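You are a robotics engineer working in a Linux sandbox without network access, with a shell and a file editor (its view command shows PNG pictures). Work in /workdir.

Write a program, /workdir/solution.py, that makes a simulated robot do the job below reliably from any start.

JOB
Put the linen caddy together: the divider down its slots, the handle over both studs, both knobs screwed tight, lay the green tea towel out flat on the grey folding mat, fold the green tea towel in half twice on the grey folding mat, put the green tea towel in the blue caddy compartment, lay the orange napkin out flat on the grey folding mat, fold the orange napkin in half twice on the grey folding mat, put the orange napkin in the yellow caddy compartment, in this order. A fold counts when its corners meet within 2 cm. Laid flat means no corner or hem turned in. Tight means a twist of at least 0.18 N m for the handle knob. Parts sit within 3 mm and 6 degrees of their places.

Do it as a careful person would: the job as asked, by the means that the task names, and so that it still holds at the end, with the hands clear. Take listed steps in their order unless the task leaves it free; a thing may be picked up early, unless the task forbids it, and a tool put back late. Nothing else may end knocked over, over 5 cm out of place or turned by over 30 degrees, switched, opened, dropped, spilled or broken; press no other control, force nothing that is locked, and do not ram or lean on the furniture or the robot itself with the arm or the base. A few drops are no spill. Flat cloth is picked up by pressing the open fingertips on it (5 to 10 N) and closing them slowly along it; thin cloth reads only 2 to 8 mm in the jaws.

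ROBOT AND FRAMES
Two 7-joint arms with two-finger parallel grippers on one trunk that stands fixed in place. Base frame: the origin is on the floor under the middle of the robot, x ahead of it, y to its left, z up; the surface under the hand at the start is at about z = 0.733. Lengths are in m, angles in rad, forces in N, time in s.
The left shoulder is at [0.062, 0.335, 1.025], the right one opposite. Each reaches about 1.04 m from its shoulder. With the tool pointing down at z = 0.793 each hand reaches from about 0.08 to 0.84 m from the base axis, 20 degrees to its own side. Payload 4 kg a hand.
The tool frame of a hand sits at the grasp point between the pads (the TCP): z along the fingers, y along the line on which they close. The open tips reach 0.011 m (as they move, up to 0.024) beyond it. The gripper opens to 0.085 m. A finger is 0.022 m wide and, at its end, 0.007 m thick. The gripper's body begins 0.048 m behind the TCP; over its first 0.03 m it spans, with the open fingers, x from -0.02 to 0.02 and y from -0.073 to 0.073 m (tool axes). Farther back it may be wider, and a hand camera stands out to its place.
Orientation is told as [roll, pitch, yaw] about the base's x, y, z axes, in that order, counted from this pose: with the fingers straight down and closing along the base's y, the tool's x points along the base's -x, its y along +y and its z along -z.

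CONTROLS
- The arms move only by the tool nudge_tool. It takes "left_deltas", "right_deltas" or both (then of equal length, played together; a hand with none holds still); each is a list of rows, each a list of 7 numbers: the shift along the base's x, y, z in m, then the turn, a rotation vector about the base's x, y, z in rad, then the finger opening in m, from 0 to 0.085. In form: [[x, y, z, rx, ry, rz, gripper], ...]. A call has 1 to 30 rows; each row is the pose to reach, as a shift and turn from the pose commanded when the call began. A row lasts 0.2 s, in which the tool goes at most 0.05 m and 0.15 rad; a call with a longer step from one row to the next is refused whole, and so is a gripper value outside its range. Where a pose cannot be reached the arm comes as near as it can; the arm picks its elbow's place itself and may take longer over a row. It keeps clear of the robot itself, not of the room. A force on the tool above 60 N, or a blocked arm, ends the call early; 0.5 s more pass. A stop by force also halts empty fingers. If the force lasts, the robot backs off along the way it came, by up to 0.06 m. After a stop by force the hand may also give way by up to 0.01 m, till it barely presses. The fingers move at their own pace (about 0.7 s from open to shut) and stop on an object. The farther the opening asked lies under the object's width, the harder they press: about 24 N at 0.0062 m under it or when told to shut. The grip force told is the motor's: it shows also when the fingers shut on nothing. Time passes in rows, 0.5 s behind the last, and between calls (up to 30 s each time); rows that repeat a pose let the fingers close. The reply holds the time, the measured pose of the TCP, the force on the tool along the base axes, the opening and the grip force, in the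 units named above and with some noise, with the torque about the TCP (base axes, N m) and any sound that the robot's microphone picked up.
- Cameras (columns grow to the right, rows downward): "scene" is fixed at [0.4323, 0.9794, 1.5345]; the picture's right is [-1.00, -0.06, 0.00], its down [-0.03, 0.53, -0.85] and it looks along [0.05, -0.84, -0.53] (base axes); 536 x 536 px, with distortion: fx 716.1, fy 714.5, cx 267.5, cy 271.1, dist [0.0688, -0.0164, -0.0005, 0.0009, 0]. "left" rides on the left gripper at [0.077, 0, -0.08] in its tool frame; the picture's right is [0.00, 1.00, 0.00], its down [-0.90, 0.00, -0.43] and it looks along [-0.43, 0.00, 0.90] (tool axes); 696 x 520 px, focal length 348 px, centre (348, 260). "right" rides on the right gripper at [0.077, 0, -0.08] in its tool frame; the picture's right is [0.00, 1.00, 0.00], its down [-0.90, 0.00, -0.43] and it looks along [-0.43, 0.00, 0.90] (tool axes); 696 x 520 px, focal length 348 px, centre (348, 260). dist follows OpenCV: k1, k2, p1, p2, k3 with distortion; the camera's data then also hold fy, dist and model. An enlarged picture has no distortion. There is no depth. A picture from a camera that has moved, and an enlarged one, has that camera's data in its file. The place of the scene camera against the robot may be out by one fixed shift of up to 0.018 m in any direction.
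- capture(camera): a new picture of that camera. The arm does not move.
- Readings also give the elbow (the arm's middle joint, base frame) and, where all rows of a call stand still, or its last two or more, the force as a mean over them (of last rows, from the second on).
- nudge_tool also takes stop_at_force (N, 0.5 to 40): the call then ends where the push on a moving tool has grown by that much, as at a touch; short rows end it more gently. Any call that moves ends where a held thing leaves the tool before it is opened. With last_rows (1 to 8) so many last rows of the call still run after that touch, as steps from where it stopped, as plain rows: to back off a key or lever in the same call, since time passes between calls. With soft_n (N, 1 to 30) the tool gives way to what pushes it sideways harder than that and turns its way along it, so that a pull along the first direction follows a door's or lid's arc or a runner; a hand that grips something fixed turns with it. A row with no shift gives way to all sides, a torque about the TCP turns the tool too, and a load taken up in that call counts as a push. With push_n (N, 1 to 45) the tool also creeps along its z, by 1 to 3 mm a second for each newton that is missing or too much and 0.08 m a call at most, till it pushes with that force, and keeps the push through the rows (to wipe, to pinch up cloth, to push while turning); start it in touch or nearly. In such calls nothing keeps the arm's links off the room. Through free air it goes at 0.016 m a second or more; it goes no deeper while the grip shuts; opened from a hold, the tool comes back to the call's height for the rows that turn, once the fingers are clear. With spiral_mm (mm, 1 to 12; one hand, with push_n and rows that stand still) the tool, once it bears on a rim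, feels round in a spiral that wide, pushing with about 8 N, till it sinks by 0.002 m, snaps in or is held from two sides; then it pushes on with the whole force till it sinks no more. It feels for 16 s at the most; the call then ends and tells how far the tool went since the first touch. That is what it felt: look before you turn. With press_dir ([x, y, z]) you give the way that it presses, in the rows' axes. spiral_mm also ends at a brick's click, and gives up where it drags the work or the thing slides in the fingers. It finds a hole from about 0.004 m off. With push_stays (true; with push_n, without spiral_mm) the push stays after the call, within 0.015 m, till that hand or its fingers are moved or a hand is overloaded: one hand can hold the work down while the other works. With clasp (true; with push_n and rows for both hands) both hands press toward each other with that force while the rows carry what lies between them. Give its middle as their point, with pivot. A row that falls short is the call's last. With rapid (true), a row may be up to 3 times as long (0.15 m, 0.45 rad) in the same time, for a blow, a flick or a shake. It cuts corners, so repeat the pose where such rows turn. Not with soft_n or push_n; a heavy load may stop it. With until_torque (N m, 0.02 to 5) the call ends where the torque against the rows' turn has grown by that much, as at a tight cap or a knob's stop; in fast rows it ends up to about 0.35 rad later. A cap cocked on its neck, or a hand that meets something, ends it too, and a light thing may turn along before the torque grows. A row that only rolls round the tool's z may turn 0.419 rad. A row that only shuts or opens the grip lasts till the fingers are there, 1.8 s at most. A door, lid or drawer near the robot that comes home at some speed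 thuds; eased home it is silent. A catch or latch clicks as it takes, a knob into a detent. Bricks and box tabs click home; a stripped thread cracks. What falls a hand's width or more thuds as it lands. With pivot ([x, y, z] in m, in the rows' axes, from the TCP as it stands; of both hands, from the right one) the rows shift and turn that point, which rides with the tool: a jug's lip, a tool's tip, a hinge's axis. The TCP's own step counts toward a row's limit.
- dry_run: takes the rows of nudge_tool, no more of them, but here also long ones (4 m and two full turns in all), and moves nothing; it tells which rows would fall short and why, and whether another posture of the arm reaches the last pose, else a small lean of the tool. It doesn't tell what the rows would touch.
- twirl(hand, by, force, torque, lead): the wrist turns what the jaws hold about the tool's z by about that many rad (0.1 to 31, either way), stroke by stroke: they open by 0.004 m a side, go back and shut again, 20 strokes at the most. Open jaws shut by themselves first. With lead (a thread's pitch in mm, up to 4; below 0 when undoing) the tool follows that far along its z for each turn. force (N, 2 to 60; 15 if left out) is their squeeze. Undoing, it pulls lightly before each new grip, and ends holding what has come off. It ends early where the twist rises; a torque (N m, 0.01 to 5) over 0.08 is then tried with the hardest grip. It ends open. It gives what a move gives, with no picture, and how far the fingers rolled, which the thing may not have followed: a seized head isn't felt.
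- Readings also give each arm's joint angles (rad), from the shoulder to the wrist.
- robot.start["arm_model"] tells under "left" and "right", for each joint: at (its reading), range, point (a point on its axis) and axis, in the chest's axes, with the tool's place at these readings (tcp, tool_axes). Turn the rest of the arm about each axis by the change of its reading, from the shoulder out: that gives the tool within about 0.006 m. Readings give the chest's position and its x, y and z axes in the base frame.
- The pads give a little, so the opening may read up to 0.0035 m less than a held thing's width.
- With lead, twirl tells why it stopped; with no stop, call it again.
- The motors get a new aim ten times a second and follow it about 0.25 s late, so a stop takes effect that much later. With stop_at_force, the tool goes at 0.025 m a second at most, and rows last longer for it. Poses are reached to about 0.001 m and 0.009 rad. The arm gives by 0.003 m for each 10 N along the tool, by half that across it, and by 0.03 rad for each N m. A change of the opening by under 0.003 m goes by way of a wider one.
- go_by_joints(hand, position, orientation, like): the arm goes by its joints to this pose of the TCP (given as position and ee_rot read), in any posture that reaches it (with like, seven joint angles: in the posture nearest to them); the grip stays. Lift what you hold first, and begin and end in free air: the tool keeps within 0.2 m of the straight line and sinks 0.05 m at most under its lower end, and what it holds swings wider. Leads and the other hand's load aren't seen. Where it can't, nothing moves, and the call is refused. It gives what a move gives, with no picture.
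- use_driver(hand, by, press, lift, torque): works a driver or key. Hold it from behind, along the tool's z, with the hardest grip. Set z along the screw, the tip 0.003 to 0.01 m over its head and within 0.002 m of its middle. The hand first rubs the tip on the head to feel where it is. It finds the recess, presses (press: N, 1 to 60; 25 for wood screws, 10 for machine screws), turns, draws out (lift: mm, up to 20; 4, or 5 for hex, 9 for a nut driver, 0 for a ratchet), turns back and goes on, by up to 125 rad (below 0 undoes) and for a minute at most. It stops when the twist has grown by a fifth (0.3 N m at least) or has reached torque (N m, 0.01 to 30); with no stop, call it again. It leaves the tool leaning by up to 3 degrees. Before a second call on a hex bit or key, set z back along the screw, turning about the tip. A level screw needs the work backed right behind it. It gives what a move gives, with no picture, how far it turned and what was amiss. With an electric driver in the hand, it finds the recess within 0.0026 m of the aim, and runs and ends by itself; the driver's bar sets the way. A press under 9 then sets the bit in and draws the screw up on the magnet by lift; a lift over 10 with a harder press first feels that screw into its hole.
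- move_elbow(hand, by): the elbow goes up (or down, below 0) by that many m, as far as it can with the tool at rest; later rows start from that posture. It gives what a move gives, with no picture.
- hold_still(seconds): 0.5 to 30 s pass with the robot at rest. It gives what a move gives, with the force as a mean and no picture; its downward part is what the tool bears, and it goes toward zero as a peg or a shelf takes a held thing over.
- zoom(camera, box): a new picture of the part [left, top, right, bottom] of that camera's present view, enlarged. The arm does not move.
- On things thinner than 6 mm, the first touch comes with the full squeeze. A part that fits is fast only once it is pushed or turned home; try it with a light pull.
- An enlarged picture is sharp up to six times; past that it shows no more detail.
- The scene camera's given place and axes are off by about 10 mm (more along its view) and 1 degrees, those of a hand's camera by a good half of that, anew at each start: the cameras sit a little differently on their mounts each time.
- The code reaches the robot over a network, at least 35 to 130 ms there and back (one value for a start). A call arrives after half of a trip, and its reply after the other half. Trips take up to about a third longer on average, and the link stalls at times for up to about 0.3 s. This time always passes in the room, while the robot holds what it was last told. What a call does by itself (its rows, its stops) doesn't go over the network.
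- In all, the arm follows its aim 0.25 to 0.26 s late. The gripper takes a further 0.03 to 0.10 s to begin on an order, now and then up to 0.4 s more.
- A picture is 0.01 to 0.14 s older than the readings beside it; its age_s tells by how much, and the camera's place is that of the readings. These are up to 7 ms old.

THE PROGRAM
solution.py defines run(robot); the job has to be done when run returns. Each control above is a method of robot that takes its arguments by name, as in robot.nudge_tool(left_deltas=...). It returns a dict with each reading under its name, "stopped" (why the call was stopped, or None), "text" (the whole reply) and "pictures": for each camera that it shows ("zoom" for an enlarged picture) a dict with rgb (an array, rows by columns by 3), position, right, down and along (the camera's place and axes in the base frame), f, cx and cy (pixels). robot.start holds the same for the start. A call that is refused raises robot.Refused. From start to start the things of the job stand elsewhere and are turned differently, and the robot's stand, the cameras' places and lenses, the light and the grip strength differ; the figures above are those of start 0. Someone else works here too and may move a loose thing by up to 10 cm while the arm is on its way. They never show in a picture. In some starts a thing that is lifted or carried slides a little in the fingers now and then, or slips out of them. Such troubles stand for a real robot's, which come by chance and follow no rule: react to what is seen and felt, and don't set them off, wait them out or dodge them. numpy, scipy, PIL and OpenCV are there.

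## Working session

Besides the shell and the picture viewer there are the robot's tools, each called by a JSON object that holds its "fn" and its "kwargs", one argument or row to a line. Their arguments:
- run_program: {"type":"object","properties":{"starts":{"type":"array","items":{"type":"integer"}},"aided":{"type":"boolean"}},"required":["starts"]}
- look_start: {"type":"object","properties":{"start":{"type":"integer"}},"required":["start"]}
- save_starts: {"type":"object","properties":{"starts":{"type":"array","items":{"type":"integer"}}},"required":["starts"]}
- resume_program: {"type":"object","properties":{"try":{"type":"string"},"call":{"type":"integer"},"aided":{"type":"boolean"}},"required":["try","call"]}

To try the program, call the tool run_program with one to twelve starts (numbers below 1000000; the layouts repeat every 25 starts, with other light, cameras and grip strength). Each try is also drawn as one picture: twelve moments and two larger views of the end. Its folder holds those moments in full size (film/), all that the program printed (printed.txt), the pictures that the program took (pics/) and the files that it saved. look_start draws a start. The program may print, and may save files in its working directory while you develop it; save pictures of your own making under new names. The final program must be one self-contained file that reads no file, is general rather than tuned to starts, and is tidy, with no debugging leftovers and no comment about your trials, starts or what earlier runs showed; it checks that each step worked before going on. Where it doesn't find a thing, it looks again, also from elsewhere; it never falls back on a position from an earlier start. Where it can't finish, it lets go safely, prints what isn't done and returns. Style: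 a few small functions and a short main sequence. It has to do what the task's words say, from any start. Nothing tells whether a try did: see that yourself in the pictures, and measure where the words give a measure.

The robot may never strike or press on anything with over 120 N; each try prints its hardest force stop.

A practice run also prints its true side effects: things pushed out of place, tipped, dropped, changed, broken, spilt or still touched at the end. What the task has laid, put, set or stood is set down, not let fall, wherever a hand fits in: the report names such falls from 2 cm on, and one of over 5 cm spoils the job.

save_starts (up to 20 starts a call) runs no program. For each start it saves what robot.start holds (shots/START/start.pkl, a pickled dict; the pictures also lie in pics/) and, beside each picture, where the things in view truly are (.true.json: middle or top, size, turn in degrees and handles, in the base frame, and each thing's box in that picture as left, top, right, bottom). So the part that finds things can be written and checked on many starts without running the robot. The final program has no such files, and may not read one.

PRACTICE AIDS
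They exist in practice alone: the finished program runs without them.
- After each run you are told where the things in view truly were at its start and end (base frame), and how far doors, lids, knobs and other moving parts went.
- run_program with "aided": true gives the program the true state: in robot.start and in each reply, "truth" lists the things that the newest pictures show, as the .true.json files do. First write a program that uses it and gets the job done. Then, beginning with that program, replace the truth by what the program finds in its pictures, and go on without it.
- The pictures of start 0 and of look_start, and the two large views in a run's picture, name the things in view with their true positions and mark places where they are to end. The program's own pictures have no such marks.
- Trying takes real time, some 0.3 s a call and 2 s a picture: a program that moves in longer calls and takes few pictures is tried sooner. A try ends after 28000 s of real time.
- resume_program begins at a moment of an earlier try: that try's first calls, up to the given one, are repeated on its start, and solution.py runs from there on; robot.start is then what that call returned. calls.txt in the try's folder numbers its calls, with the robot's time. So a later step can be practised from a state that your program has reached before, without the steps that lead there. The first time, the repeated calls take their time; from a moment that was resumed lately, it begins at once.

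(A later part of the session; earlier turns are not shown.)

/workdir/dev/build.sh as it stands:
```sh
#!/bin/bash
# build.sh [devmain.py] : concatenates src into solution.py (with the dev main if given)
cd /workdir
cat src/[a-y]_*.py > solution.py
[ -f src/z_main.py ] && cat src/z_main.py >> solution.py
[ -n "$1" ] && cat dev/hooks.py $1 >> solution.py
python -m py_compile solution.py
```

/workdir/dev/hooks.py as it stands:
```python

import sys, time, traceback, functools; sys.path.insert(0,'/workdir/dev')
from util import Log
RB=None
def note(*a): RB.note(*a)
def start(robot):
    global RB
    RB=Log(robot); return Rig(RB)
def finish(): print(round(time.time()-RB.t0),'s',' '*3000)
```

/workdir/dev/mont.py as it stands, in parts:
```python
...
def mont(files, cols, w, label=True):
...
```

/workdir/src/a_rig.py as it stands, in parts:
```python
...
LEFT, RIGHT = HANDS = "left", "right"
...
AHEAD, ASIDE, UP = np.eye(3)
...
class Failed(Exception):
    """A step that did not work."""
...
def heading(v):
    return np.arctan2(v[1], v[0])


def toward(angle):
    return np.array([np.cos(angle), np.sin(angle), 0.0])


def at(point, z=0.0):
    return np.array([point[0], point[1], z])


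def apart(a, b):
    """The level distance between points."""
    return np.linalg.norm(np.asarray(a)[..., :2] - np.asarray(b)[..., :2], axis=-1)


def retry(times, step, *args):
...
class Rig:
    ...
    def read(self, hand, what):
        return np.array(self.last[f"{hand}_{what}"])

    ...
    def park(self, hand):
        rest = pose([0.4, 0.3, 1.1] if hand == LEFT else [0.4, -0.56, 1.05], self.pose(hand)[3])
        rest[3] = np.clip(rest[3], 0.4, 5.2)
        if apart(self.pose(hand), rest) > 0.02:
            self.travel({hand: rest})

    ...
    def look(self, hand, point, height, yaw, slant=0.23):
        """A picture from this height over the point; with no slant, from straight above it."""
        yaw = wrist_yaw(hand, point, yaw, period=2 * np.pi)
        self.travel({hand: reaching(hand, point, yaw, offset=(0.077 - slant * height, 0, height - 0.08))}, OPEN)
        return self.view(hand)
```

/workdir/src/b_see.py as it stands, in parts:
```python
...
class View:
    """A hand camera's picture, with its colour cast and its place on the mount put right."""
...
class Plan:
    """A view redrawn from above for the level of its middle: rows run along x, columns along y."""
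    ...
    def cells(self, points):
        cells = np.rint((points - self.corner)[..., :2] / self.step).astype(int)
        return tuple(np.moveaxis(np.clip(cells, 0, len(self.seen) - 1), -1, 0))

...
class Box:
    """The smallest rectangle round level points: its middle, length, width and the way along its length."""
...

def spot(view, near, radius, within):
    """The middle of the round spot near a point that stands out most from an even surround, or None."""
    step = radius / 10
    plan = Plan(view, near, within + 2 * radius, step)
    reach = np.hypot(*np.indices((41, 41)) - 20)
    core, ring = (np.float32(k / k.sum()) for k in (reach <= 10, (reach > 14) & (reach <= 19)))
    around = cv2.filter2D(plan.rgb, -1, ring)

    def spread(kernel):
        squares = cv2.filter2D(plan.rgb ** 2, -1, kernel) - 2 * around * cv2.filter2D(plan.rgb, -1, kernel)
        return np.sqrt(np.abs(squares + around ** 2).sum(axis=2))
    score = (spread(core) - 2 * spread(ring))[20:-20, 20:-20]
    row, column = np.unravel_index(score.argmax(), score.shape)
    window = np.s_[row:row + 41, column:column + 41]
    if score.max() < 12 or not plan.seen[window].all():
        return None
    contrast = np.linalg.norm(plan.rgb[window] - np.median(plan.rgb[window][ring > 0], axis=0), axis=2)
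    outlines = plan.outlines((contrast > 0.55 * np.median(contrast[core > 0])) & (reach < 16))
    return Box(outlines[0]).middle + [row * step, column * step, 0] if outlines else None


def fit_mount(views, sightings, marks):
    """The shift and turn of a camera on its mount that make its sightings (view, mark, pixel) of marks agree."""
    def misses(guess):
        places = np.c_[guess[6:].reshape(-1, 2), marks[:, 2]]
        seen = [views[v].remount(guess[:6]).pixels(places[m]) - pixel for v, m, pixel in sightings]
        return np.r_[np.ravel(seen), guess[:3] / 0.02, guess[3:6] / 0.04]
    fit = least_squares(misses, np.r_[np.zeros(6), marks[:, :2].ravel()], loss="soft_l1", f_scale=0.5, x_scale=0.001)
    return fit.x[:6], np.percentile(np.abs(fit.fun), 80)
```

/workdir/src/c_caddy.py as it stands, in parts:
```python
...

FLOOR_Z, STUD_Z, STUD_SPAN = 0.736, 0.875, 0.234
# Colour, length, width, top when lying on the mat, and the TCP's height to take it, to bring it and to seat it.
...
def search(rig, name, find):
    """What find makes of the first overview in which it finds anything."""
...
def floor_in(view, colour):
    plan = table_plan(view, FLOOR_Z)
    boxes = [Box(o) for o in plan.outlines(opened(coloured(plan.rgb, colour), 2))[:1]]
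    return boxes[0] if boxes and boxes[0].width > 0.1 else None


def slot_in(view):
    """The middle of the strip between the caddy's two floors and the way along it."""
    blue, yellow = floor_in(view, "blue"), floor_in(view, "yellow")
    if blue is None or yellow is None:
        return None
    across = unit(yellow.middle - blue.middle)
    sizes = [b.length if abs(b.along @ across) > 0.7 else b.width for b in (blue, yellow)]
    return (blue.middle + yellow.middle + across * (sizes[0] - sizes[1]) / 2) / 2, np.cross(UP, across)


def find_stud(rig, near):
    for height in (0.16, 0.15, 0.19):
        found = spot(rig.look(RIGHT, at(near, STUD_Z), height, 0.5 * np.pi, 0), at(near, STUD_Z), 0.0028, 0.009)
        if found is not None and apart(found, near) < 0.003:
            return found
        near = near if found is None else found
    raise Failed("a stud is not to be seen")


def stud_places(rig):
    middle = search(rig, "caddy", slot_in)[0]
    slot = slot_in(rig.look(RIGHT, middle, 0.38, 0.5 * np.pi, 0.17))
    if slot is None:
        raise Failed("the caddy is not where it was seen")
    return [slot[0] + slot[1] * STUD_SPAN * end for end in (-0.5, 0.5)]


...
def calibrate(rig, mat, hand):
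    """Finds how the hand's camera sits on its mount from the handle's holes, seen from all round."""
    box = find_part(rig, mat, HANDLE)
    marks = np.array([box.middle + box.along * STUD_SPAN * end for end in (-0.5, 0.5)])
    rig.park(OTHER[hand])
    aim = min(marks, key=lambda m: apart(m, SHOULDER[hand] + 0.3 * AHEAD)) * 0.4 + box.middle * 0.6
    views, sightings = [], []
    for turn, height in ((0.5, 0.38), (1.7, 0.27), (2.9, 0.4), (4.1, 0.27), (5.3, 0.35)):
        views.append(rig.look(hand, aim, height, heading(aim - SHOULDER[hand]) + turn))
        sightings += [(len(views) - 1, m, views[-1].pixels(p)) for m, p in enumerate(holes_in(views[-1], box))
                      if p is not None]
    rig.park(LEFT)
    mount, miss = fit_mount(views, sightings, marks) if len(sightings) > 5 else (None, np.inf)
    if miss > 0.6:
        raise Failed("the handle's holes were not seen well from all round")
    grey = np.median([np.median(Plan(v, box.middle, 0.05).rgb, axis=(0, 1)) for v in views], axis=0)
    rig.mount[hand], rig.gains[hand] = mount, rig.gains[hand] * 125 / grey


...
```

```bash
cd /workdir; cat dev/mont.py; d=runs/028_start9/pics; dev/mont.py view/a.png 3 560 $d/020_right.png $d/022_right.png $d/024_right.png $d/027_right.png $d/036_right.png $d/038_right.png $d/040_right.png $d/042_right.png $d/050_right.png 2>&1 | tail -1; ls $d/*.png | tr '\n' ' '; cat runs/028_start9/printed.txt | cut -c1-200; head -30 runs/028_start9/calls.txt | cut -c1-100
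```

```text
#!/usr/bin/env python3
"""mont.py out cols width files..."""
import sys, cv2, numpy as np, os
def mont(files, cols, w, label=True):
    ims=[]
    for f in files:
        im=cv2.imread(f) if isinstance(f,str) else f
        h=int(round(im.shape[0]*w/im.shape[1]))
        im=cv2.resize(im,(w,h),interpolation=cv2.INTER_AREA if w<im.shape[1] else cv2.INTER_CUBIC)
        if label and isinstance(f,str):
            t='/'.join(p for p in f.split('/')[-3:] if p not in('pics','runs'))[:-4]
            cv2.putText(im,t,(3,13),0,0.42,(0,0,0),3); cv2.putText(im,t,(3,13),0,0.42,(0,255,255),1)
        ims.append(im)
    H=max(i.shape[0] for i in ims)
    ims=[np.pad(i,((0,H-i.shape[0]),(0,0),(0,0))) for i in ims]
    while len(ims)%cols: ims.append(np.zeros_like(ims[0]))
    return np.vstack([np.hstack(ims[r:r+cols]) for r in range(0,len(ims),cols)])
if __name__=='__main__':
    cv2.imwrite(sys.argv[1],mont(sys.argv[4:],int(sys.argv[2]),int(sys.argv[3])))
AttributeError: 'NoneType' object has no attribute 'shape'
runs/028_start9/pics/000_left.png runs/028_start9/pics/000_right.png runs/028_start9/pics/000_scene.png runs/028_start9/pics/003_right.png runs/028_start9/pics/006_right.png runs/028_start9/pics/008_right.png runs/028_start9/pics/010_right.png runs/028_start9/pics/013_right.png runs/028_start9/pics/015_right.png runs/028_start9/pics/018_right.png runs/028_start9/pics/022_right.png runs/028_start9/pics/024_right.png runs/028_start9/pics/027_right.png runs/028_start9/pics/029_right.png runs/028_start9/pics/031_right.png runs/028_start9/pics/033_right.png runs/028_start9/pics/036_right.png runs/028_start9/pics/038_right.png runs/028_start9/pics/040_right.png runs/028_start9/pics/042_right.png runs/028_start9/pics/045_right.png runs/028_start9/pics/047_right.png runs/028_start9/pics/050_right.png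 runs/028_start9/pics/086_right.png runs/028_start9/pics/088_right.png runs/028_start9/pics/090_right.png runs/028_start9/pics/092_right.png runs/028_start9/pics/095_right.png runs/028_start9/pics/097_right.png runs/028_start9/pics/099_right.png runs/028_start9/pics/102_right.png [3 t=4.2] mat [ 0.272 -0.504  0.733] [ 0.82  -0.064  0.733] [121.1178 117.755  115.7293]
[15 t=17.6] cal [ -1.3724   1.7472 -10.3572   6.4423   1.2687  -4.8338] [1.3554 1.2782 1.3685]
Trying again: a stud is not to be seen.
Trying again: the divider did not go into its place.
Traceback (most recent call last):
  File "solution.py", line 49, in retry
    return step(*args)
  File "solution.py", line 492, in fit_bar
    seat_part(rig, part, grip, middle, wrist_yaw(RIGHT, middle, heading(near - far), grip[3]))
    ~~~~~~~~~^^^^^^^^^^^^^^^^^^^^^^^^^^^^^^^^^^^^^^^^^^^^^^^^^^^^^^^^^^^^^^^^^^^^^^^^^^^^^^^^^
  File "solution.py", line 484, in seat_part
    raise Failed(f"the {part.name} did not go into its place")
<run_path>.Failed: the divider did not go into its place
128 s                                                                                                                                                                                                   
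1 2.2 s nudge_tool
2 4.2 s nudge_tool
3 4.3 s capture
4 5.3 s nudge_tool
5 5.4 s capture
6 6.8 s nudge_tool
7 7.0 s capture
8 9.6 s nudge_tool
9 9.7 s capture
10 12.3 s nudge_tool
11 12.5 s capture
12 15.0 s nudge_tool
13 15.1 s capture
14 17.6 s nudge_tool
15 17.7 s capture
16 24.5 s nudge_tool
17 26.1 s nudge_tool
18 26.2 s capture
19 28.8 s nudge_tool
20 28.9 s capture
21 30.2 s nudge_tool
22 30.4 s capture
23 31.2 s nudge_tool
24 31.4 s capture
25 32.2 s nudge_tool
26 32.3 s capture
27 35.0 s nudge_tool
28 35.1 s capture
29 37.6 s nudge_tool
30 37.7 s capture
```

```bash
cd /workdir; d=runs/028_start9/pics; dev/mont.py view/a.png 3 560 $d/0{24,27,29,31,38,40,42,45,50}_right.png
```

```text
(no output)
```

View /workdir/view/a.png

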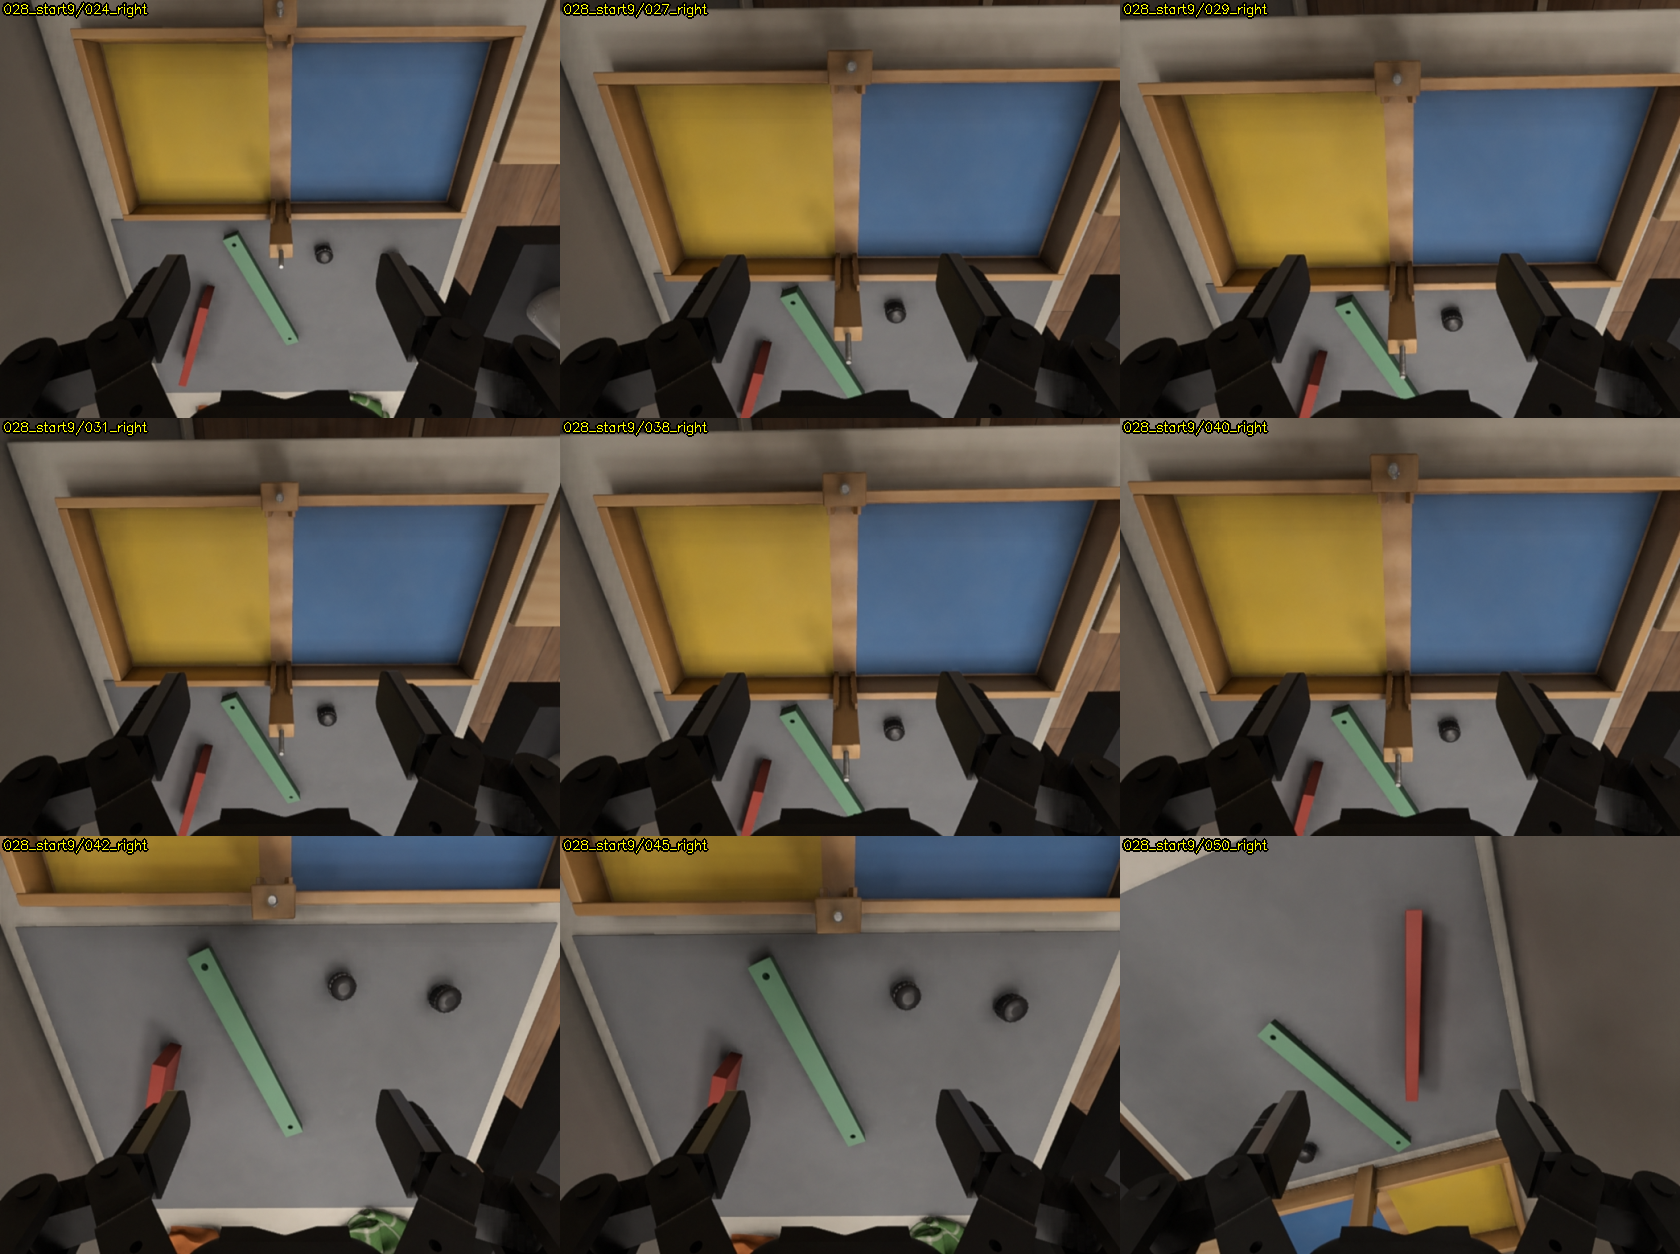

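```bash
cd /workdir; cat runs/028_start9/pics/027_right.json | head -c 900; echo; cat > dev/off.py <<'E'
"""offline helpers"""
import glob, json, re, sys, numpy as np, cv2
np.set_printoptions(precision=4, suppress=True, linewidth=200)
for f in sorted(glob.glob('/workdir/src/[a-y]_*.py')): exec(open(f).read())
sys.path.insert(0,'/workdir/dev')
from mont import mont
def pic(path):
    j=json.load(open(path[:-4]+'.json'))
    d={k:np.array(j[k]) if isinstance(j[k],list) else j[k] for k in j}
    d['rgb']=cv2.imread(path)[...,::-1].copy()
    return d
def bgr(rgb): return np.ascontiguousarray(np.uint8(np.clip(rgb,0,255))[...,::-1])
E
python - <<'E'
import json;print(json.load(open('/workdir/runs/028_start9/pics/027_right.json')).keys())
E
```

```text
{"position": [0.5638, -0.7556, 1.034], "right": [-1.0, -0.0017, -0.0051], "down": [-0.0037, 0.9039, 0.4278], "along": [0.0038, 0.4278, -0.9039], "f": 348.4, "cx": 348.0, "cy": 260.0, "age_s": 0.024}
dict_keys(['position', 'right', 'down', 'along', 'f', 'cx', 'cy', 'age_s'])
```

```bash
cd /workdir; cat > /tmp/t.py <<'E'
exec(open('/workdir/dev/off.py').read())
ims=[]
for s in (1,9,13,18):
    d=f'runs/028_start{s}'
    m=re.search(r'cal \[(.*?)\]',open(d+'/printed.txt').read()); mount=np.array(m.group(1).split(),float)/1000
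    g=re.search(r'mat .*\[(.*?)\]\n',open(d+'/printed.txt').read()); gains=125/np.array(g.group(1).split(),float)
    n=0
    for f in sorted(glob.glob(d+'/pics/*_right.png')):
        p=pic(f)
        if not (1.0<p['position'][2]<1.08 and abs(p['right'][0]+1)<0.02 and p['position'][1]<-0.38): continue
        v=View(p,mount,gains); near=at(v.eye,STUD_Z)
        r=spot(v,near,0.0028,0.009)
        print(s,f[-13:-10],v.eye,r)
        pl=Plan(v,near,0.025,0.0002); im=bgr(pl.rgb)
        if r is not None: cv2.drawMarker(im,tuple(int(c) for c in pl.cells(r)[::-1]),(0,0,255),0,8)
        n+=1
        if n<=8: ims.append(im)
    while len(ims)%8: ims.append(im*0)
cv2.imwrite('view/a.png',mont(ims,8,200))
E
python /tmp/t.py; for s in 1 9 13 18; do python - <<E
import json
for t in json.load(open('/workdir/shots/$s/pics/000_scene.true.json')) if isinstance(json.load(open('/workdir/shots/$s/pics/000_scene.true.json')),list) else json.load(open('/workdir/shots/$s/pics/000_scene.true.json'))['things']:
    if 'caddy' in t['name'] and 'linen' in t['name'] or 'stud' in t['name']: print($s,{k:v for k,v in t.items() if k!='box'})
E
done
```

```text
1 029 [ 0.66   -0.6561  1.0332] [ 0.6598 -0.6612  0.875 ]
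1 031 [ 0.6561 -0.6589  1.0218] [ 0.66   -0.6616  0.875 ]
1 033 [ 0.6471 -0.4224  1.0295] None
1 036 [ 0.6562 -0.4243  1.0232] [ 0.6605 -0.4275  0.875 ]
1 070 [ 0.6754 -0.6563  1.0317] None
1 072 [ 0.6744 -0.6554  1.0229] None
1 074 [ 0.6748 -0.6553  1.0622] None
1 081 [ 0.6732 -0.6546  1.0305] None
1 083 [ 0.673  -0.6553  1.0214] None
1 085 [ 0.6743 -0.6538  1.0627] None
1 092 [ 0.6752 -0.656   1.0321] None
1 094 [ 0.6737 -0.6554  1.0221] None
1 097 [ 0.6732 -0.656   1.0617] None
9 010 [ 0.5741 -0.3849  1.0269] None
9 027 [ 0.5651 -0.7584  1.0441] [ 0.5593 -0.7618  0.875 ]
9 029 [ 0.5588 -0.7639  1.0356] None
9 031 [ 0.559  -0.7662  1.0766] None
9 038 [ 0.5619 -0.7605  1.0461] [ 0.5561 -0.7514  0.875 ]
9 040 [ 0.5567 -0.7527  1.0347] [ 0.559  -0.7614  0.875 ]
9 042 [ 0.5558 -0.5233  1.0457] [ 0.5598 -0.5282  0.875 ]
9 045 [ 0.5593 -0.5314  1.035 ] [ 0.5597 -0.5278  0.875 ]
9 090 [ 0.5622 -0.7535  1.0435] None
9 092 [ 0.5581 -0.746   1.0347] [ 0.5608 -0.7545  0.875 ]
9 095 [ 0.5566 -0.5206  1.0452] [ 0.5627 -0.5211  0.875 ]
9 097 [ 0.5657 -0.5245  1.034 ] [ 0.5623 -0.5216  0.875 ]
13 029 [ 0.6204 -0.652   1.0387] [ 0.6104 -0.6598  0.875 ]
13 031 [ 0.6178 -0.4156  1.0399] [ 0.6111 -0.4257  0.875 ]
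13 077 [ 0.623  -0.6465  1.0373] [ 0.6139 -0.6519  0.875 ]
13 079 [ 0.623  -0.4081  1.037 ] [ 0.6164 -0.4182  0.875 ]
13 123 [ 0.6132 -0.6449  1.037 ] [ 0.6055 -0.6521  0.875 ]
13 125 [ 0.6205 -0.4109  1.0381] [ 0.6117 -0.4192  0.875 ]
13 155 [ 0.6333 -0.6473  1.0386] None
13 157 [ 0.6342 -0.6464  1.0277] None
13 159 [ 0.6362 -0.6463  1.0685] None
13 165 [ 0.6377 -0.6459  1.0382] None
13 168 [ 0.636  -0.6454  1.0276] None
13 170 [ 0.635  -0.6437  1.0675] None
13 176 [ 0.6305 -0.6465  1.039 ] None
13 178 [ 0.631  -0.6455  1.0282] None
13 180 [ 0.6304 -0.6464  1.0672] None
18 027 [ 0.5579 -0.7142  1.0332] None
18 029 [ 0.556  -0.7155  1.0244] None
18 031 [ 0.5557 -0.7159  1.0653] None
18 038 [ 0.5563 -0.7164  1.0317] None
18 040 [ 0.5563 -0.715   1.0235] None
18 043 [ 0.5559 -0.7174  1.0636] None
18 050 [ 0.5561 -0.718   1.0326] None
18 052 [ 0.5551 -0.7139  1.0241] None
18 054 [ 0.5574 -0.7142  1.0649] None
1 {'name': 'linen caddy', 'centre': [0.64, -0.545, 0.805], 'size': [0.254, 0.49, 0.15], 'yaw': -90.0, 'tilt': 0, 'foot_top_z': [0.73, 0.88]}
9 {'name': 'linen caddy', 'centre': [0.54, -0.645, 0.805], 'size': [0.254, 0.49, 0.15], 'yaw': -90.0, 'tilt': 0, 'foot_top_z': [0.73, 0.88]}
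13 {'name': 'linen caddy', 'centre': [0.59, -0.545, 0.805], 'size': [0.254, 0.49, 0.15], 'yaw': -90.0, 'tilt': 0, 'foot_top_z': [0.73, 0.88]}
18 {'name': 'linen caddy', 'centre': [0.54, -0.595, 0.805], 'size': [0.254, 0.49, 0.15], 'yaw': -90.0, 'tilt': 0, 'foot_top_z': [0.73, 0.88]}
```

View /workdir/view/a.png

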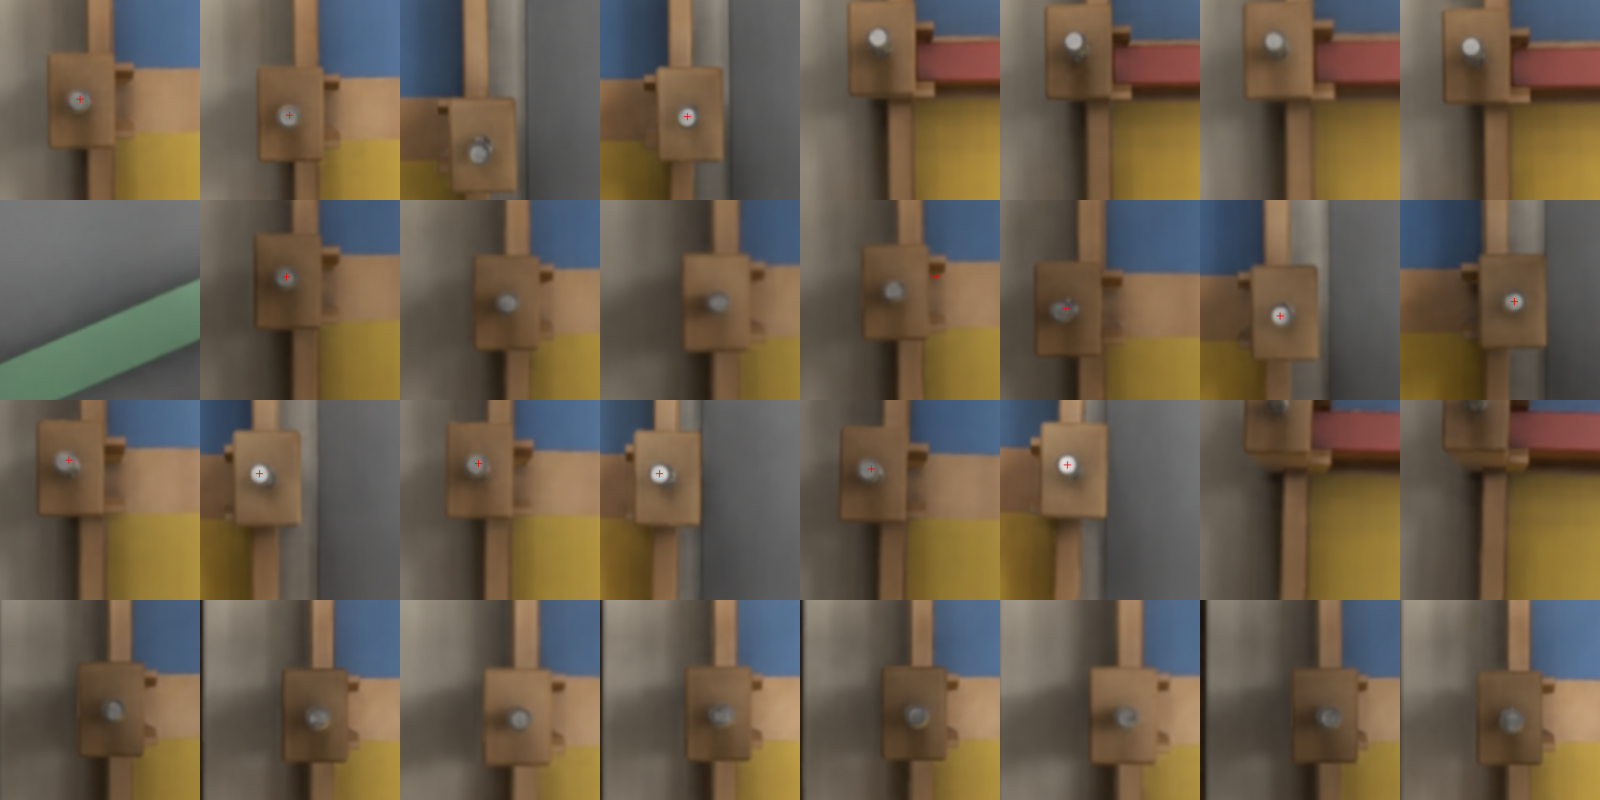

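```bash
cd /workdir; cat dev/t_cal.py; cut -c1-150 runs/028_start13/log.txt | sed -n 1,20p; cat runs/028_start13/printed.txt | head -3; ls runs/027_start13
```

```text
import pickle,glob
for f in ('a_rig','b_see'): exec(open(f'src/{f}.py').read())
np.set_printoptions(precision=1,suppress=True,linewidth=200)
for f in sorted(glob.glob('runs/027*/shots.pkl')):
    S=pickle.load(open(f,'rb'))
    for s in S: s[2]['rgb']=cv2.imdecode(s[2]['rgb'],1)
    T=S[-1][4]; h=T['caddy handle']; d=toward(np.radians(h['yaw']))
    marks=np.array([at(h['centre'],0.749)+d*0.117,at(h['centre'],0.749)-d*0.117,at(T['handle knob0']['centre'],0.7445),at(T['handle knob1']['centre'],0.7445)]); rad=[0.0045,0.0045,0.016,0.016]
    V=[View(s[2],np.zeros(6),np.ones(3)) for s in S if s[1]=='right']
    sg=[]
    for i,v in enumerate(V):
        for m in range(4):
            p=spot(v,marks[m],rad[m],0.015)
            if p is not None and apart(p,v.eye)<0.8*(v.eye[2]-p[2]): sg.append((i,m,v.pixels(p)))
    print(f)
    for sel,name in ((lambda i,m:True,'all'),(lambda i,m:1<=i<=4,'cal'),(lambda i,m:m<2,'holes')):
        ss=[s for s in sg if sel(*s[:2])]
        mt,e=fit_mount(V,ss,marks)
        for v in V: v.remount(mt)
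        c=at(T['linen caddy']['centre'],0.87)+[0.02,0.117,0]; p=spot(V[-1],c,0.004,0.006)
        err=[[],[],[],[]]
        for i,m,px in sg:
            r=V[i].rays(px); q=V[i].eye+r*(marks[m,2]-V[i].eye[2])/r[2]; err[m].append((q-marks[m])[:2]*1000)
        print(' ',name,len(ss),mt*1000,round(e,2),'sd',np.array([np.std(k,0).max() for k in err if k]),'stud',None if p is None else (p-c)[:2]*1000)
    row=[]
    c0=at(T['linen caddy']['centre'],0)+[0.02,0,0]
    for v,q in ((V[-1],c0+[0,0.117,0.85]),(V[-1],c0+[0,0.117,0.88]),(V[-2],c0+[0,0.117,0.88]),(V[-3],c0+[0,-0.117,0.88])):
        im=np.uint8(Plan(v,q,0.025,0.0002).rgb); cv2.drawMarker(im,(125,125),(255,0,255),0,8); row.append(im)
    ims=globals().setdefault('ims',[]); ims.append(np.vstack(row))
cv2.imwrite('view/a.png',np.hstack(ims)[...,::-1])
1 t=1.9 (0.7s) nudge_tool {'left_deltas': 6} | L p[0.3966,0.3,1.1026] r[-0.002,-0.005,0.403] F[0.7,-0.1,-0.8] M[-0.02,-0.01,0.04] o0.0852 g0.1 q7=2.61
2 t=8.5 (2.1s) nudge_tool {'right_deltas': 30} | R p[0.4965,-0.3148,1.1543] r[-0.004,0.0,2.112] F[0.0,0.7,0.0] M[0.0,-0.03,-0.02] o0.0853 g0.0 q7=-1.1
3 t=11.5 (1.3s) nudge_tool {'right_deltas': 12} | R p[0.5161,-0.3222,1.2028] r[-0.001,-0.004,0.45] F[0.3,0.0,0.0] M[0.02,0.02,-0.02] o0.0853 g0.2 q7=-
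4 t=11.5 (0.5s) capture {'camera': 'right'}
# mat [ 0.314 -0.402  0.733] [0.868 0.044 0.733] [135.2193 137.0081 137.2505]
5 t=12.5 (0.3s) nudge_tool {'right_deltas': 1} | R p[0.5147,-0.3217,1.2038] r[0.004,0.003,0.449] F[0.2,0.7,0.2] M[-0.01,0.0,-0.02] o0.0853 g0.0 q7=-2.
6 t=12.5 (0.5s) capture {'camera': 'right'}
7 t=15.1 (0.8s) nudge_tool {'right_deltas': 6} | R p[0.6585,-0.2457,1.0482] r[-0.002,-0.004,0.649] F[0.1,0.0,0.0] M[-0.02,0.0,0.03] o0.0853 g0.1 q7=-2
8 t=15.1 (0.9s) capture {'camera': 'right'}
9 t=18.5 (1.0s) nudge_tool {'right_deltas': 9} | R p[0.6643,-0.2232,0.939] r[-0.002,0.004,1.845] F[-0.5,-0.2,-0.6] M[0.0,0.02,-0.01] o0.0853 g0.1 q7=-
10 t=18.5 (0.7s) capture {'camera': 'right'}
11 t=21.3 (0.9s) nudge_tool {'right_deltas': 9} | R p[0.6821,-0.2419,1.0684] r[-0.001,0.0,3.047] F[-0.3,-0.4,-1.1] M[0.01,0.0,0.01] o0.0853 g0.1 q7=-0
12 t=21.3 (1.3s) capture {'camera': 'right'}
13 t=23.9 (0.8s) nudge_tool {'right_deltas': 9} | R p[0.6616,-0.2522,0.9398] r[0.003,-0.004,-2.032] F[0.1,-0.1,-0.7] M[0.0,0.0,0.0] o0.0853 g0.1 q7=0.
14 t=23.9 (0.7s) capture {'camera': 'right'}
15 t=26.4 (0.8s) nudge_tool {'right_deltas': 9} | R p[0.6656,-0.2366,1.0184] r[0.0,0.008,-0.836] F[-0.6,0.9,0.2] M[-0.01,0.02,-0.02] o0.0853 g0.0 q7=1
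16 t=26.4 (1.0s) capture {'camera': 'right'}
# cal [-6.9642  7.244  -0.6905 -1.1902  3.6412 -3.1567] [1.0257 0.9325 0.9789]
17 t=33.3 (2.2s) nudge_tool {'right_deltas': 30} | R p[0.5409,-0.3078,1.1738] r[-0.002,-0.009,1.283] F[0.0,0.6,-0.2] M[-0.01,-0.01,0.0] o0.0853 g0.1 q
18 t=35.1 (1.1s) nudge_tool {'right_deltas': 6} | R p[0.515,-0.3209,1.2042] r[-0.005,-0.007,0.454] F[-0.3,0.3,0.7] M[-0.03,-0.01,-0.03] o0.0853 g0.0 q
[4 t=11.5] mat [ 0.314 -0.402  0.733] [0.868 0.044 0.733] [135.2193 137.0081 137.2505]
[16 t=26.4] cal [-6.9642  7.244  -0.6905 -1.1902  3.6412 -3.1567] [1.0257 0.9325 0.9789]
Trying again: the divider did not go into its place.
calls.txt
film
film.png
log.txt
pics
printed.txt
shots.pkl
solution.py
```

```bash
cd /workdir; python - <<'E'
import re
p='src/b_see.py'; s=open(p).read()
a=s.index('def spot('); b=s.index('def fit_mount')
s=s[:a]+'''def spot(view, near, radius, within, by_colour=False):
    """The middle of the round spot near a point that stands out most from an even surround, or None."""
    step = radius / 10
    plan = Plan(view, near, within + 2 * radius, step)
    shade = np.log(plan.rgb + 15)
    shade -= 0.9 * by_colour * shade.mean(axis=2, keepdims=True)
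    reach = np.hypot(*np.indices((41, 41)) - 20)
    core, ring = (np.float32(k / k.sum()) for k in (reach <= 10, (reach > 14) & (reach <= 19)))
    inside, around = cv2.filter2D(shade, -1, core), cv2.filter2D(shade, -1, ring)
    uneven = np.sqrt(np.abs(cv2.filter2D(shade ** 2, -1, ring) - around ** 2).sum(axis=2))
    score = (np.linalg.norm(inside - around, axis=2) - 2 * uneven)[20:-20, 20:-20]
    row, column = np.unravel_index(score.argmax(), score.shape)
    window = np.s_[row:row + 41, column:column + 41]
    if score.max() < 0.08 or not plan.seen[window].all():
        return None
    contrast = (shade[window] - around[row + 20, column + 20]) @ (inside - around)[row + 20, column + 20]
    outlines = plan.outlines((contrast > 0.55 * np.median(contrast[core > 0])) & (reach < 16))
    spot.score = score.max()  # DEV
    return Box(outlines[0]).middle + [row * step, column * step, 0] if outlines else None


'''+s[b:]
open(p,'w').write(s)
E
sed -i 's/r=spot(v,near,0.0028,0.009)/r=spot(v,near,0.0028,0.03,True)/; s/print(s,f\[-13:-10\],v.eye,r)/print(s,f[-13:-10],v.eye[:2],r if r is None else r[:2],round(spot.score,2))/' /tmp/t.py; sed -i 's/0.736, 0.875, 0.234/0.736, 0.868, 0.234/' src/c_caddy.py; python /tmp/t.py
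```

```text
1 029 [ 0.66   -0.6561] [ 0.6601 -0.6617] 0.23
1 031 [ 0.6561 -0.6589] [ 0.6602 -0.6618] 0.23
1 033 [ 0.6471 -0.4224] [ 0.6603 -0.4275] 0.23
1 036 [ 0.6562 -0.4243] [ 0.6605 -0.4274] 0.25
1 070 [ 0.6754 -0.6563] [ 0.6601 -0.6621] 0.16
1 072 [ 0.6744 -0.6554] [ 0.6597 -0.6626] 0.14
1 074 [ 0.6748 -0.6553] [ 0.6596 -0.6615] 0.17
1 081 [ 0.6732 -0.6546] [ 0.6599 -0.6616] 0.17
1 083 [ 0.673  -0.6553] [ 0.6593 -0.6622] 0.16
1 085 [ 0.6743 -0.6538] [ 0.6596 -0.6615] 0.18
1 092 [ 0.6752 -0.656 ] [ 0.6602 -0.6621] 0.15
1 094 [ 0.6737 -0.6554] [ 0.6602 -0.662 ] 0.15
1 097 [ 0.6732 -0.656 ] [ 0.6598 -0.6621] 0.17
9 010 [ 0.5741 -0.3849] None 0.17
9 027 [ 0.5651 -0.7584] [ 0.5592 -0.7623] 0.22
9 029 [ 0.5588 -0.7639] [ 0.5594 -0.762 ] 0.21
9 031 [ 0.559  -0.7662] [ 0.5596 -0.7616] 0.18
9 038 [ 0.5619 -0.7605] [ 0.5595 -0.762 ] 0.2
9 040 [ 0.5567 -0.7527] [ 0.5592 -0.7622] 0.2
9 042 [ 0.5558 -0.5233] [ 0.5595 -0.5279] 0.24
9 045 [ 0.5593 -0.5314] [ 0.5597 -0.5276] 0.23
9 090 [ 0.5622 -0.7535] [ 0.5607 -0.7553] 0.22
9 092 [ 0.5581 -0.746 ] [ 0.5611 -0.7552] 0.22
9 095 [ 0.5566 -0.5206] [ 0.5627 -0.5211] 0.24
9 097 [ 0.5657 -0.5245] [ 0.5622 -0.5213] 0.23
13 029 [ 0.6204 -0.652 ] [ 0.6107 -0.6607] 0.18
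13 031 [ 0.6178 -0.4156] [ 0.6109 -0.4254] 0.21
13 077 [ 0.623  -0.6465] [ 0.6137 -0.6527] 0.2
13 079 [ 0.623  -0.4081] [ 0.6164 -0.418 ] 0.2
13 123 [ 0.6132 -0.6449] [ 0.6053 -0.6528] 0.21
13 125 [ 0.6205 -0.4109] [ 0.6114 -0.4189] 0.2
13 155 [ 0.6333 -0.6473] None 0.2
13 157 [ 0.6342 -0.6464] [ 0.6038 -0.6539] 0.08
13 159 [ 0.6362 -0.6463] None 0.08
13 165 [ 0.6377 -0.6459] None 0.08
13 168 [ 0.636  -0.6454] None 0.08
13 170 [ 0.635  -0.6437] None 0.08
13 176 [ 0.6305 -0.6465] None 0.08
13 178 [ 0.631  -0.6455] None 0.08
13 180 [ 0.6304 -0.6464] [ 0.6057 -0.6529] 0.1
18 027 [ 0.5579 -0.7142] [ 0.5605 -0.711 ] 0.19
18 029 [ 0.556  -0.7155] [ 0.5604 -0.7108] 0.19
18 031 [ 0.5557 -0.7159] [ 0.5605 -0.7109] 0.16
18 038 [ 0.5563 -0.7164] [ 0.56   -0.7107] 0.18
18 040 [ 0.5563 -0.715 ] [ 0.5604 -0.7105] 0.19
18 043 [ 0.5559 -0.7174] [ 0.5605 -0.7107] 0.16
18 050 [ 0.5561 -0.718 ] [ 0.5607 -0.7106] 0.18
18 052 [ 0.5551 -0.7139] [ 0.5603 -0.7111] 0.22
18 054 [ 0.5574 -0.7142] [ 0.5605 -0.7111] 0.15
```

```bash
cd /workdir; python - <<'E'
p='src/c_caddy.py'; s=open(p).read()
a=s.index('def slot_in('); b=s.index('def stud_places')
s=s[:a]+'''def slot_in(view):
    """The middle of the strip between the caddy's two floors and the way along it."""
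    blue, yellow = floor_in(view, "blue"), floor_in(view, "yellow")
    if blue is None or yellow is None:
        return None
    ways = [toward(heading(blue.along) + quarter * np.pi / 2) for quarter in range(4)]
    quarter = np.argmax(np.dot(ways, yellow.middle - blue.middle))
    end = blue.middle - ways[quarter] * (blue.width if quarter % 2 else blue.length) / 2
    return end + ways[quarter] * SLOT_FROM_END, np.cross(UP, ways[quarter])


def find_stud(rig, near, yaw=0.5 * np.pi):
    aim = near = at(near, STUD_Z)
    for height in (0.16, 0.15, 0.19):
        view = rig.look(RIGHT, aim, height, yaw, 0)
        found = spot(view, near, 0.0028, 0.02, by_colour=True)
        if found is not None and apart(found, view.eye) < 0.006:
            return found
        if found is not None:
            aim, near = aim + at(found - view.eye), found
    raise Failed("a stud is not to be seen")


'''+s[b:]
s=s.replace("FLOOR_Z, STUD_Z, STUD_SPAN = 0.736, 0.868, 0.234","FLOOR_Z, STUD_Z, STUD_SPAN, SLOT_FROM_END = 0.736, 0.868, 0.234, 0.254")
s=s.replace('''    grey = np.median([np.median(Plan(v, box.middle, 0.05).rgb, axis=(0, 1)) for v in views], axis=0)
''','''    plans = [Plan(view, mat.middle, 0.2, 0.005) for view in views]
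    grey = np.median(np.vstack([plan.rgb[plan.seen] for plan in plans]), axis=0)
''')
open(p,'w').write(s)
E
cat > dev/m_t.py <<'E'
def run(robot):
    rig=start(robot)
    try:
        rig.park(LEFT)
        mat=search(rig,'mat',mat_in); rig.gains[RIGHT]=125/mat.grey; note('mat',mat.low,mat.high,mat.grey)
        retry(3,calibrate,rig,mat,RIGHT); note('cal',rig.mount[RIGHT]*1000,rig.gains[RIGHT])
        P=stud_places(rig); c=at(RB.truth['linen caddy']['centre'])+[0.02,0,0]
        note('prior',((P[0]-c+[0,.117,0])[:2]*1000).round(1),((P[1]-c-[0,.117,0])[:2]*1000).round(1))
        note('far',((find_stud(rig,P[0])-c+[0,.117,0])[:2]*1000).round(1))
        note('near',[((find_stud(rig,P[1],y)-c-[0,.117,0])[:2]*1000).round(1) for y in (0.5*np.pi,np.pi,1.5*np.pi,0.1)])
    except Exception: traceback.print_exc(file=sys.stdout,limit=-3)
    finish()
E
dev/build.sh dev/m_t.py
```

```text
(no output)
```

{"fn": "run_program", "kwargs": {
  "starts": [13,18,9],
  "aided": true
}}

```text
start 13: the program ran to its end; ended at 60 s after 42 calls; force stops 0; side effects: none; picture: runs/029_start13/film.png
truly, at the start (base frame, m): caddy divider middle [0.807, -0.251, 0.761], turned 108.0 degrees; caddy handle middle [0.673, -0.198, 0.741], turned -82.0 degrees; handle knob middle [0.495, -0.312, 0.744], turned 7.0 degrees; handle knob middle [0.539, -0.108, 0.744], turned -45.0 degrees; green tea towel middle [0.46, 0.109, 0.749], its own corners [[0.414, 0.198, 0.731], [0.39, 0.12, 0.735], [0.566, 0.042, 0.734], [0.525, 0.144, 0.746]], 26% lying open; grey folding mat top [0.6, -0.185, 0.733], turned -90.0 degrees; blue caddy compartment top [0.479, -0.545, 0.736], turned -90.0 degrees; orange napkin middle [0.727, 0.17, 0.747], its own corners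 [[0.776, 0.181, 0.731], [0.76, 0.088, 0.766], [0.756, 0.096, 0.74], [0.664, 0.256, 0.731]], 25% lying open; yellow caddy compartment top [0.722, -0.545, 0.736], turned -90.0 degrees; fountain tower middle [0.54, 0.378, 0.797], turned -90.0 degrees; fountain auger middle [0.635, 0.398, 0.819], turned -90.0 degrees; linen caddy middle [0.59, -0.545, 0.805], turned -90.0 degrees; small tier middle [0.425, 0.393, 0.743], turned -90.0 degrees; peg stand middle [0.635, 0.398, 0.741], turned -90.0 degrees
truly, at the end (base frame, m): caddy divider middle [0.807, -0.251, 0.761], turned 108.0 degrees; caddy handle middle [0.673, -0.198, 0.741], turned -82.0 degrees; handle knob middle [0.495, -0.312, 0.744], turned 7.0 degrees; handle knob middle [0.539, -0.108, 0.744], turned -45.0 degrees; green tea towel middle [0.46, 0.109, 0.749], its own corners [[0.414, 0.198, 0.731], [0.39, 0.12, 0.735], [0.566, 0.042, 0.734], [0.525, 0.144, 0.746]], 26% lying open; grey folding mat top [0.6, -0.185, 0.733], turned -90.0 degrees; blue caddy compartment top [0.479, -0.545, 0.736], turned -90.0 degrees; orange napkin middle [0.727, 0.17, 0.747], its own corners [[0.776, 0.181, 0.731], [0.76, 0.088, 0.766], [0.756, 0.096, 0.74], [0.664, 0.256, 0.731]], 25% lying open; yellow caddy compartment top [0.722, -0.545, 0.736], turned -90.0 degrees; linen caddy middle [0.59, -0.545, 0.805], turned -90.0 degrees; fountain tower middle [0.54, 0.378, 0.797], turned -90.0 degrees; small tier middle [0.425, 0.393, 0.743], turned -90.0 degrees; fountain auger middle [0.635, 0.398, 0.819], turned -90.0 degrees; fountain crown middle [0.4, 0.498, 0.742], turned -90.0 degrees; medium tier middle [0.525, 0.483, 0.743], turned -90.0 degrees; peg stand middle [0.635, 0.398, 0.741], turned -90.0 degrees

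start 18: the program ran to its end; ended at 54 s after 39 calls; force stops 0; side effects: none; picture: runs/029_start18/film.png
truly, at the start (base frame, m): caddy divider middle [0.667, -0.311, 0.761], turned 86.0 degrees; caddy handle middle [0.563, -0.224, 0.741], turned -112.0 degrees; handle knob middle [0.515, -0.396, 0.744], turned 141.0 degrees; handle knob middle [0.457, -0.306, 0.744], turned 106.0 degrees; green tea towel middle [0.394, 0.093, 0.746], its own corners [[0.374, 0.182, 0.731], [0.339, 0.116, 0.732], [0.481, 0.004, 0.731], [0.53, 0.047, 0.731]], 29% lying open; grey folding mat top [0.55, -0.235, 0.733], turned -90.0 degrees; blue caddy compartment top [0.428, -0.595, 0.736], turned -90.0 degrees; orange napkin middle [0.637, 0.137, 0.749], its own corners [[0.676, 0.165, 0.73], [0.726, 0.102, 0.731], [0.64, 0.072, 0.731], [0.557, 0.252, 0.731]], 31% lying open; yellow caddy compartment top [0.671, -0.595, 0.736], turned -90.0 degrees; linen caddy middle [0.54, -0.595, 0.805], turned -90.0 degrees; fountain tower middle [0.49, 0.328, 0.797], turned -90.0 degrees; small tier middle [0.375, 0.343, 0.743], turned -90.0 degrees; fountain auger middle [0.585, 0.347, 0.819], turned -90.0 degrees
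truly, at the end (base frame, m): caddy divider middle [0.667, -0.311, 0.761], turned 86.0 degrees; caddy handle middle [0.563, -0.224, 0.741], turned -112.0 degrees; handle knob middle [0.515, -0.396, 0.744], turned 141.0 degrees; handle knob middle [0.457, -0.306, 0.744], turned 106.0 degrees; green tea towel middle [0.394, 0.093, 0.746], its own corners [[0.374, 0.182, 0.731], [0.339, 0.116, 0.732], [0.481, 0.004, 0.731], [0.53, 0.047, 0.731]], 29% lying open; grey folding mat top [0.55, -0.235, 0.733], turned -90.0 degrees; blue caddy compartment top [0.428, -0.595, 0.736], turned -90.0 degrees; orange napkin middle [0.637, 0.137, 0.749], its own corners [[0.676, 0.165, 0.73], [0.726, 0.102, 0.731], [0.64, 0.072, 0.731], [0.557, 0.252, 0.731]], 31% lying open; yellow caddy compartment top [0.671, -0.595, 0.736], turned -90.0 degrees; linen caddy middle [0.54, -0.595, 0.805], turned -90.0 degrees; fountain tower middle [0.49, 0.328, 0.797], turned -90.0 degrees; fountain auger middle [0.585, 0.347, 0.819], turned -90.0 degrees; small tier middle [0.375, 0.343, 0.743], turned -90.0 degrees; peg stand middle [0.585, 0.347, 0.741], turned -90.0 degrees

start 9: the program ran to its end; ended at 49 s after 31 calls; force stops 0; side effects: none; picture: runs/029_start9/film.png
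truly, at the start (base frame, m): caddy divider middle [0.718, -0.275, 0.761], turned 72.0 degrees; caddy handle middle [0.589, -0.363, 0.741], turned -67.0 degrees; handle knob middle [0.374, -0.434, 0.744], turned -52.0 degrees; handle knob middle [0.489, -0.448, 0.744], turned -150.0 degrees; green tea towel middle [0.375, 0.083, 0.747], its own corners [[0.39, 0.169, 0.731], [0.328, 0.125, 0.741], [0.415, -0.046, 0.731], [0.496, 0.02, 0.731]], 27% lying open; grey folding mat top [0.55, -0.285, 0.733], turned -90.0 degrees; blue caddy compartment top [0.428, -0.645, 0.736], turned -90.0 degrees; orange napkin middle [0.705, 0.073, 0.749], its own corners [[0.728, 0.104, 0.731], [0.787, 0.076, 0.76], [0.766, 0.039, 0.745], [0.589, 0.104, 0.731]], 27% lying open; yellow caddy compartment top [0.671, -0.645, 0.736], turned -90.0 degrees; linen caddy middle [0.54, -0.645, 0.805], turned -90.0 degrees; fountain tower middle [0.49, 0.278, 0.797], turned -90.0 degrees; small tier middle [0.375, 0.293, 0.743], turned -90.0 degrees
truly, at the end (base frame, m): caddy divider middle [0.718, -0.275, 0.761], turned 72.0 degrees; caddy handle middle [0.589, -0.363, 0.741], turned -67.0 degrees; handle knob middle [0.374, -0.434, 0.744], turned -52.0 degrees; handle knob middle [0.489, -0.448, 0.744], turned -150.0 degrees; green tea towel middle [0.375, 0.083, 0.747], its own corners [[0.39, 0.169, 0.731], [0.328, 0.125, 0.741], [0.415, -0.046, 0.731], [0.496, 0.02, 0.731]], 27% lying open; grey folding mat top [0.55, -0.285, 0.733], turned -90.0 degrees; blue caddy compartment top [0.428, -0.645, 0.736], turned -90.0 degrees; orange napkin middle [0.705, 0.073, 0.749], its own corners [[0.728, 0.104, 0.731], [0.787, 0.076, 0.76], [0.766, 0.039, 0.745], [0.589, 0.104, 0.731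]], 27% lying open; yellow caddy compartment top [0.671, -0.645, 0.736], turned -90.0 degrees; linen caddy middle [0.54, -0.645, 0.805], turned -90.0 degrees; fountain tower middle [0.49, 0.278, 0.797], turned -90.0 degrees; fountain auger middle [0.585, 0.297, 0.819], turned -90.0 degrees; small tier middle [0.375, 0.293, 0.743], turned -90.0 degrees; fountain crown middle [0.35, 0.398, 0.742], turned -90.0 degrees; medium tier middle [0.475, 0.383, 0.743], turned -90.0 degrees; peg stand middle [0.585, 0.297, 0.741], turned -90.0 degrees
```

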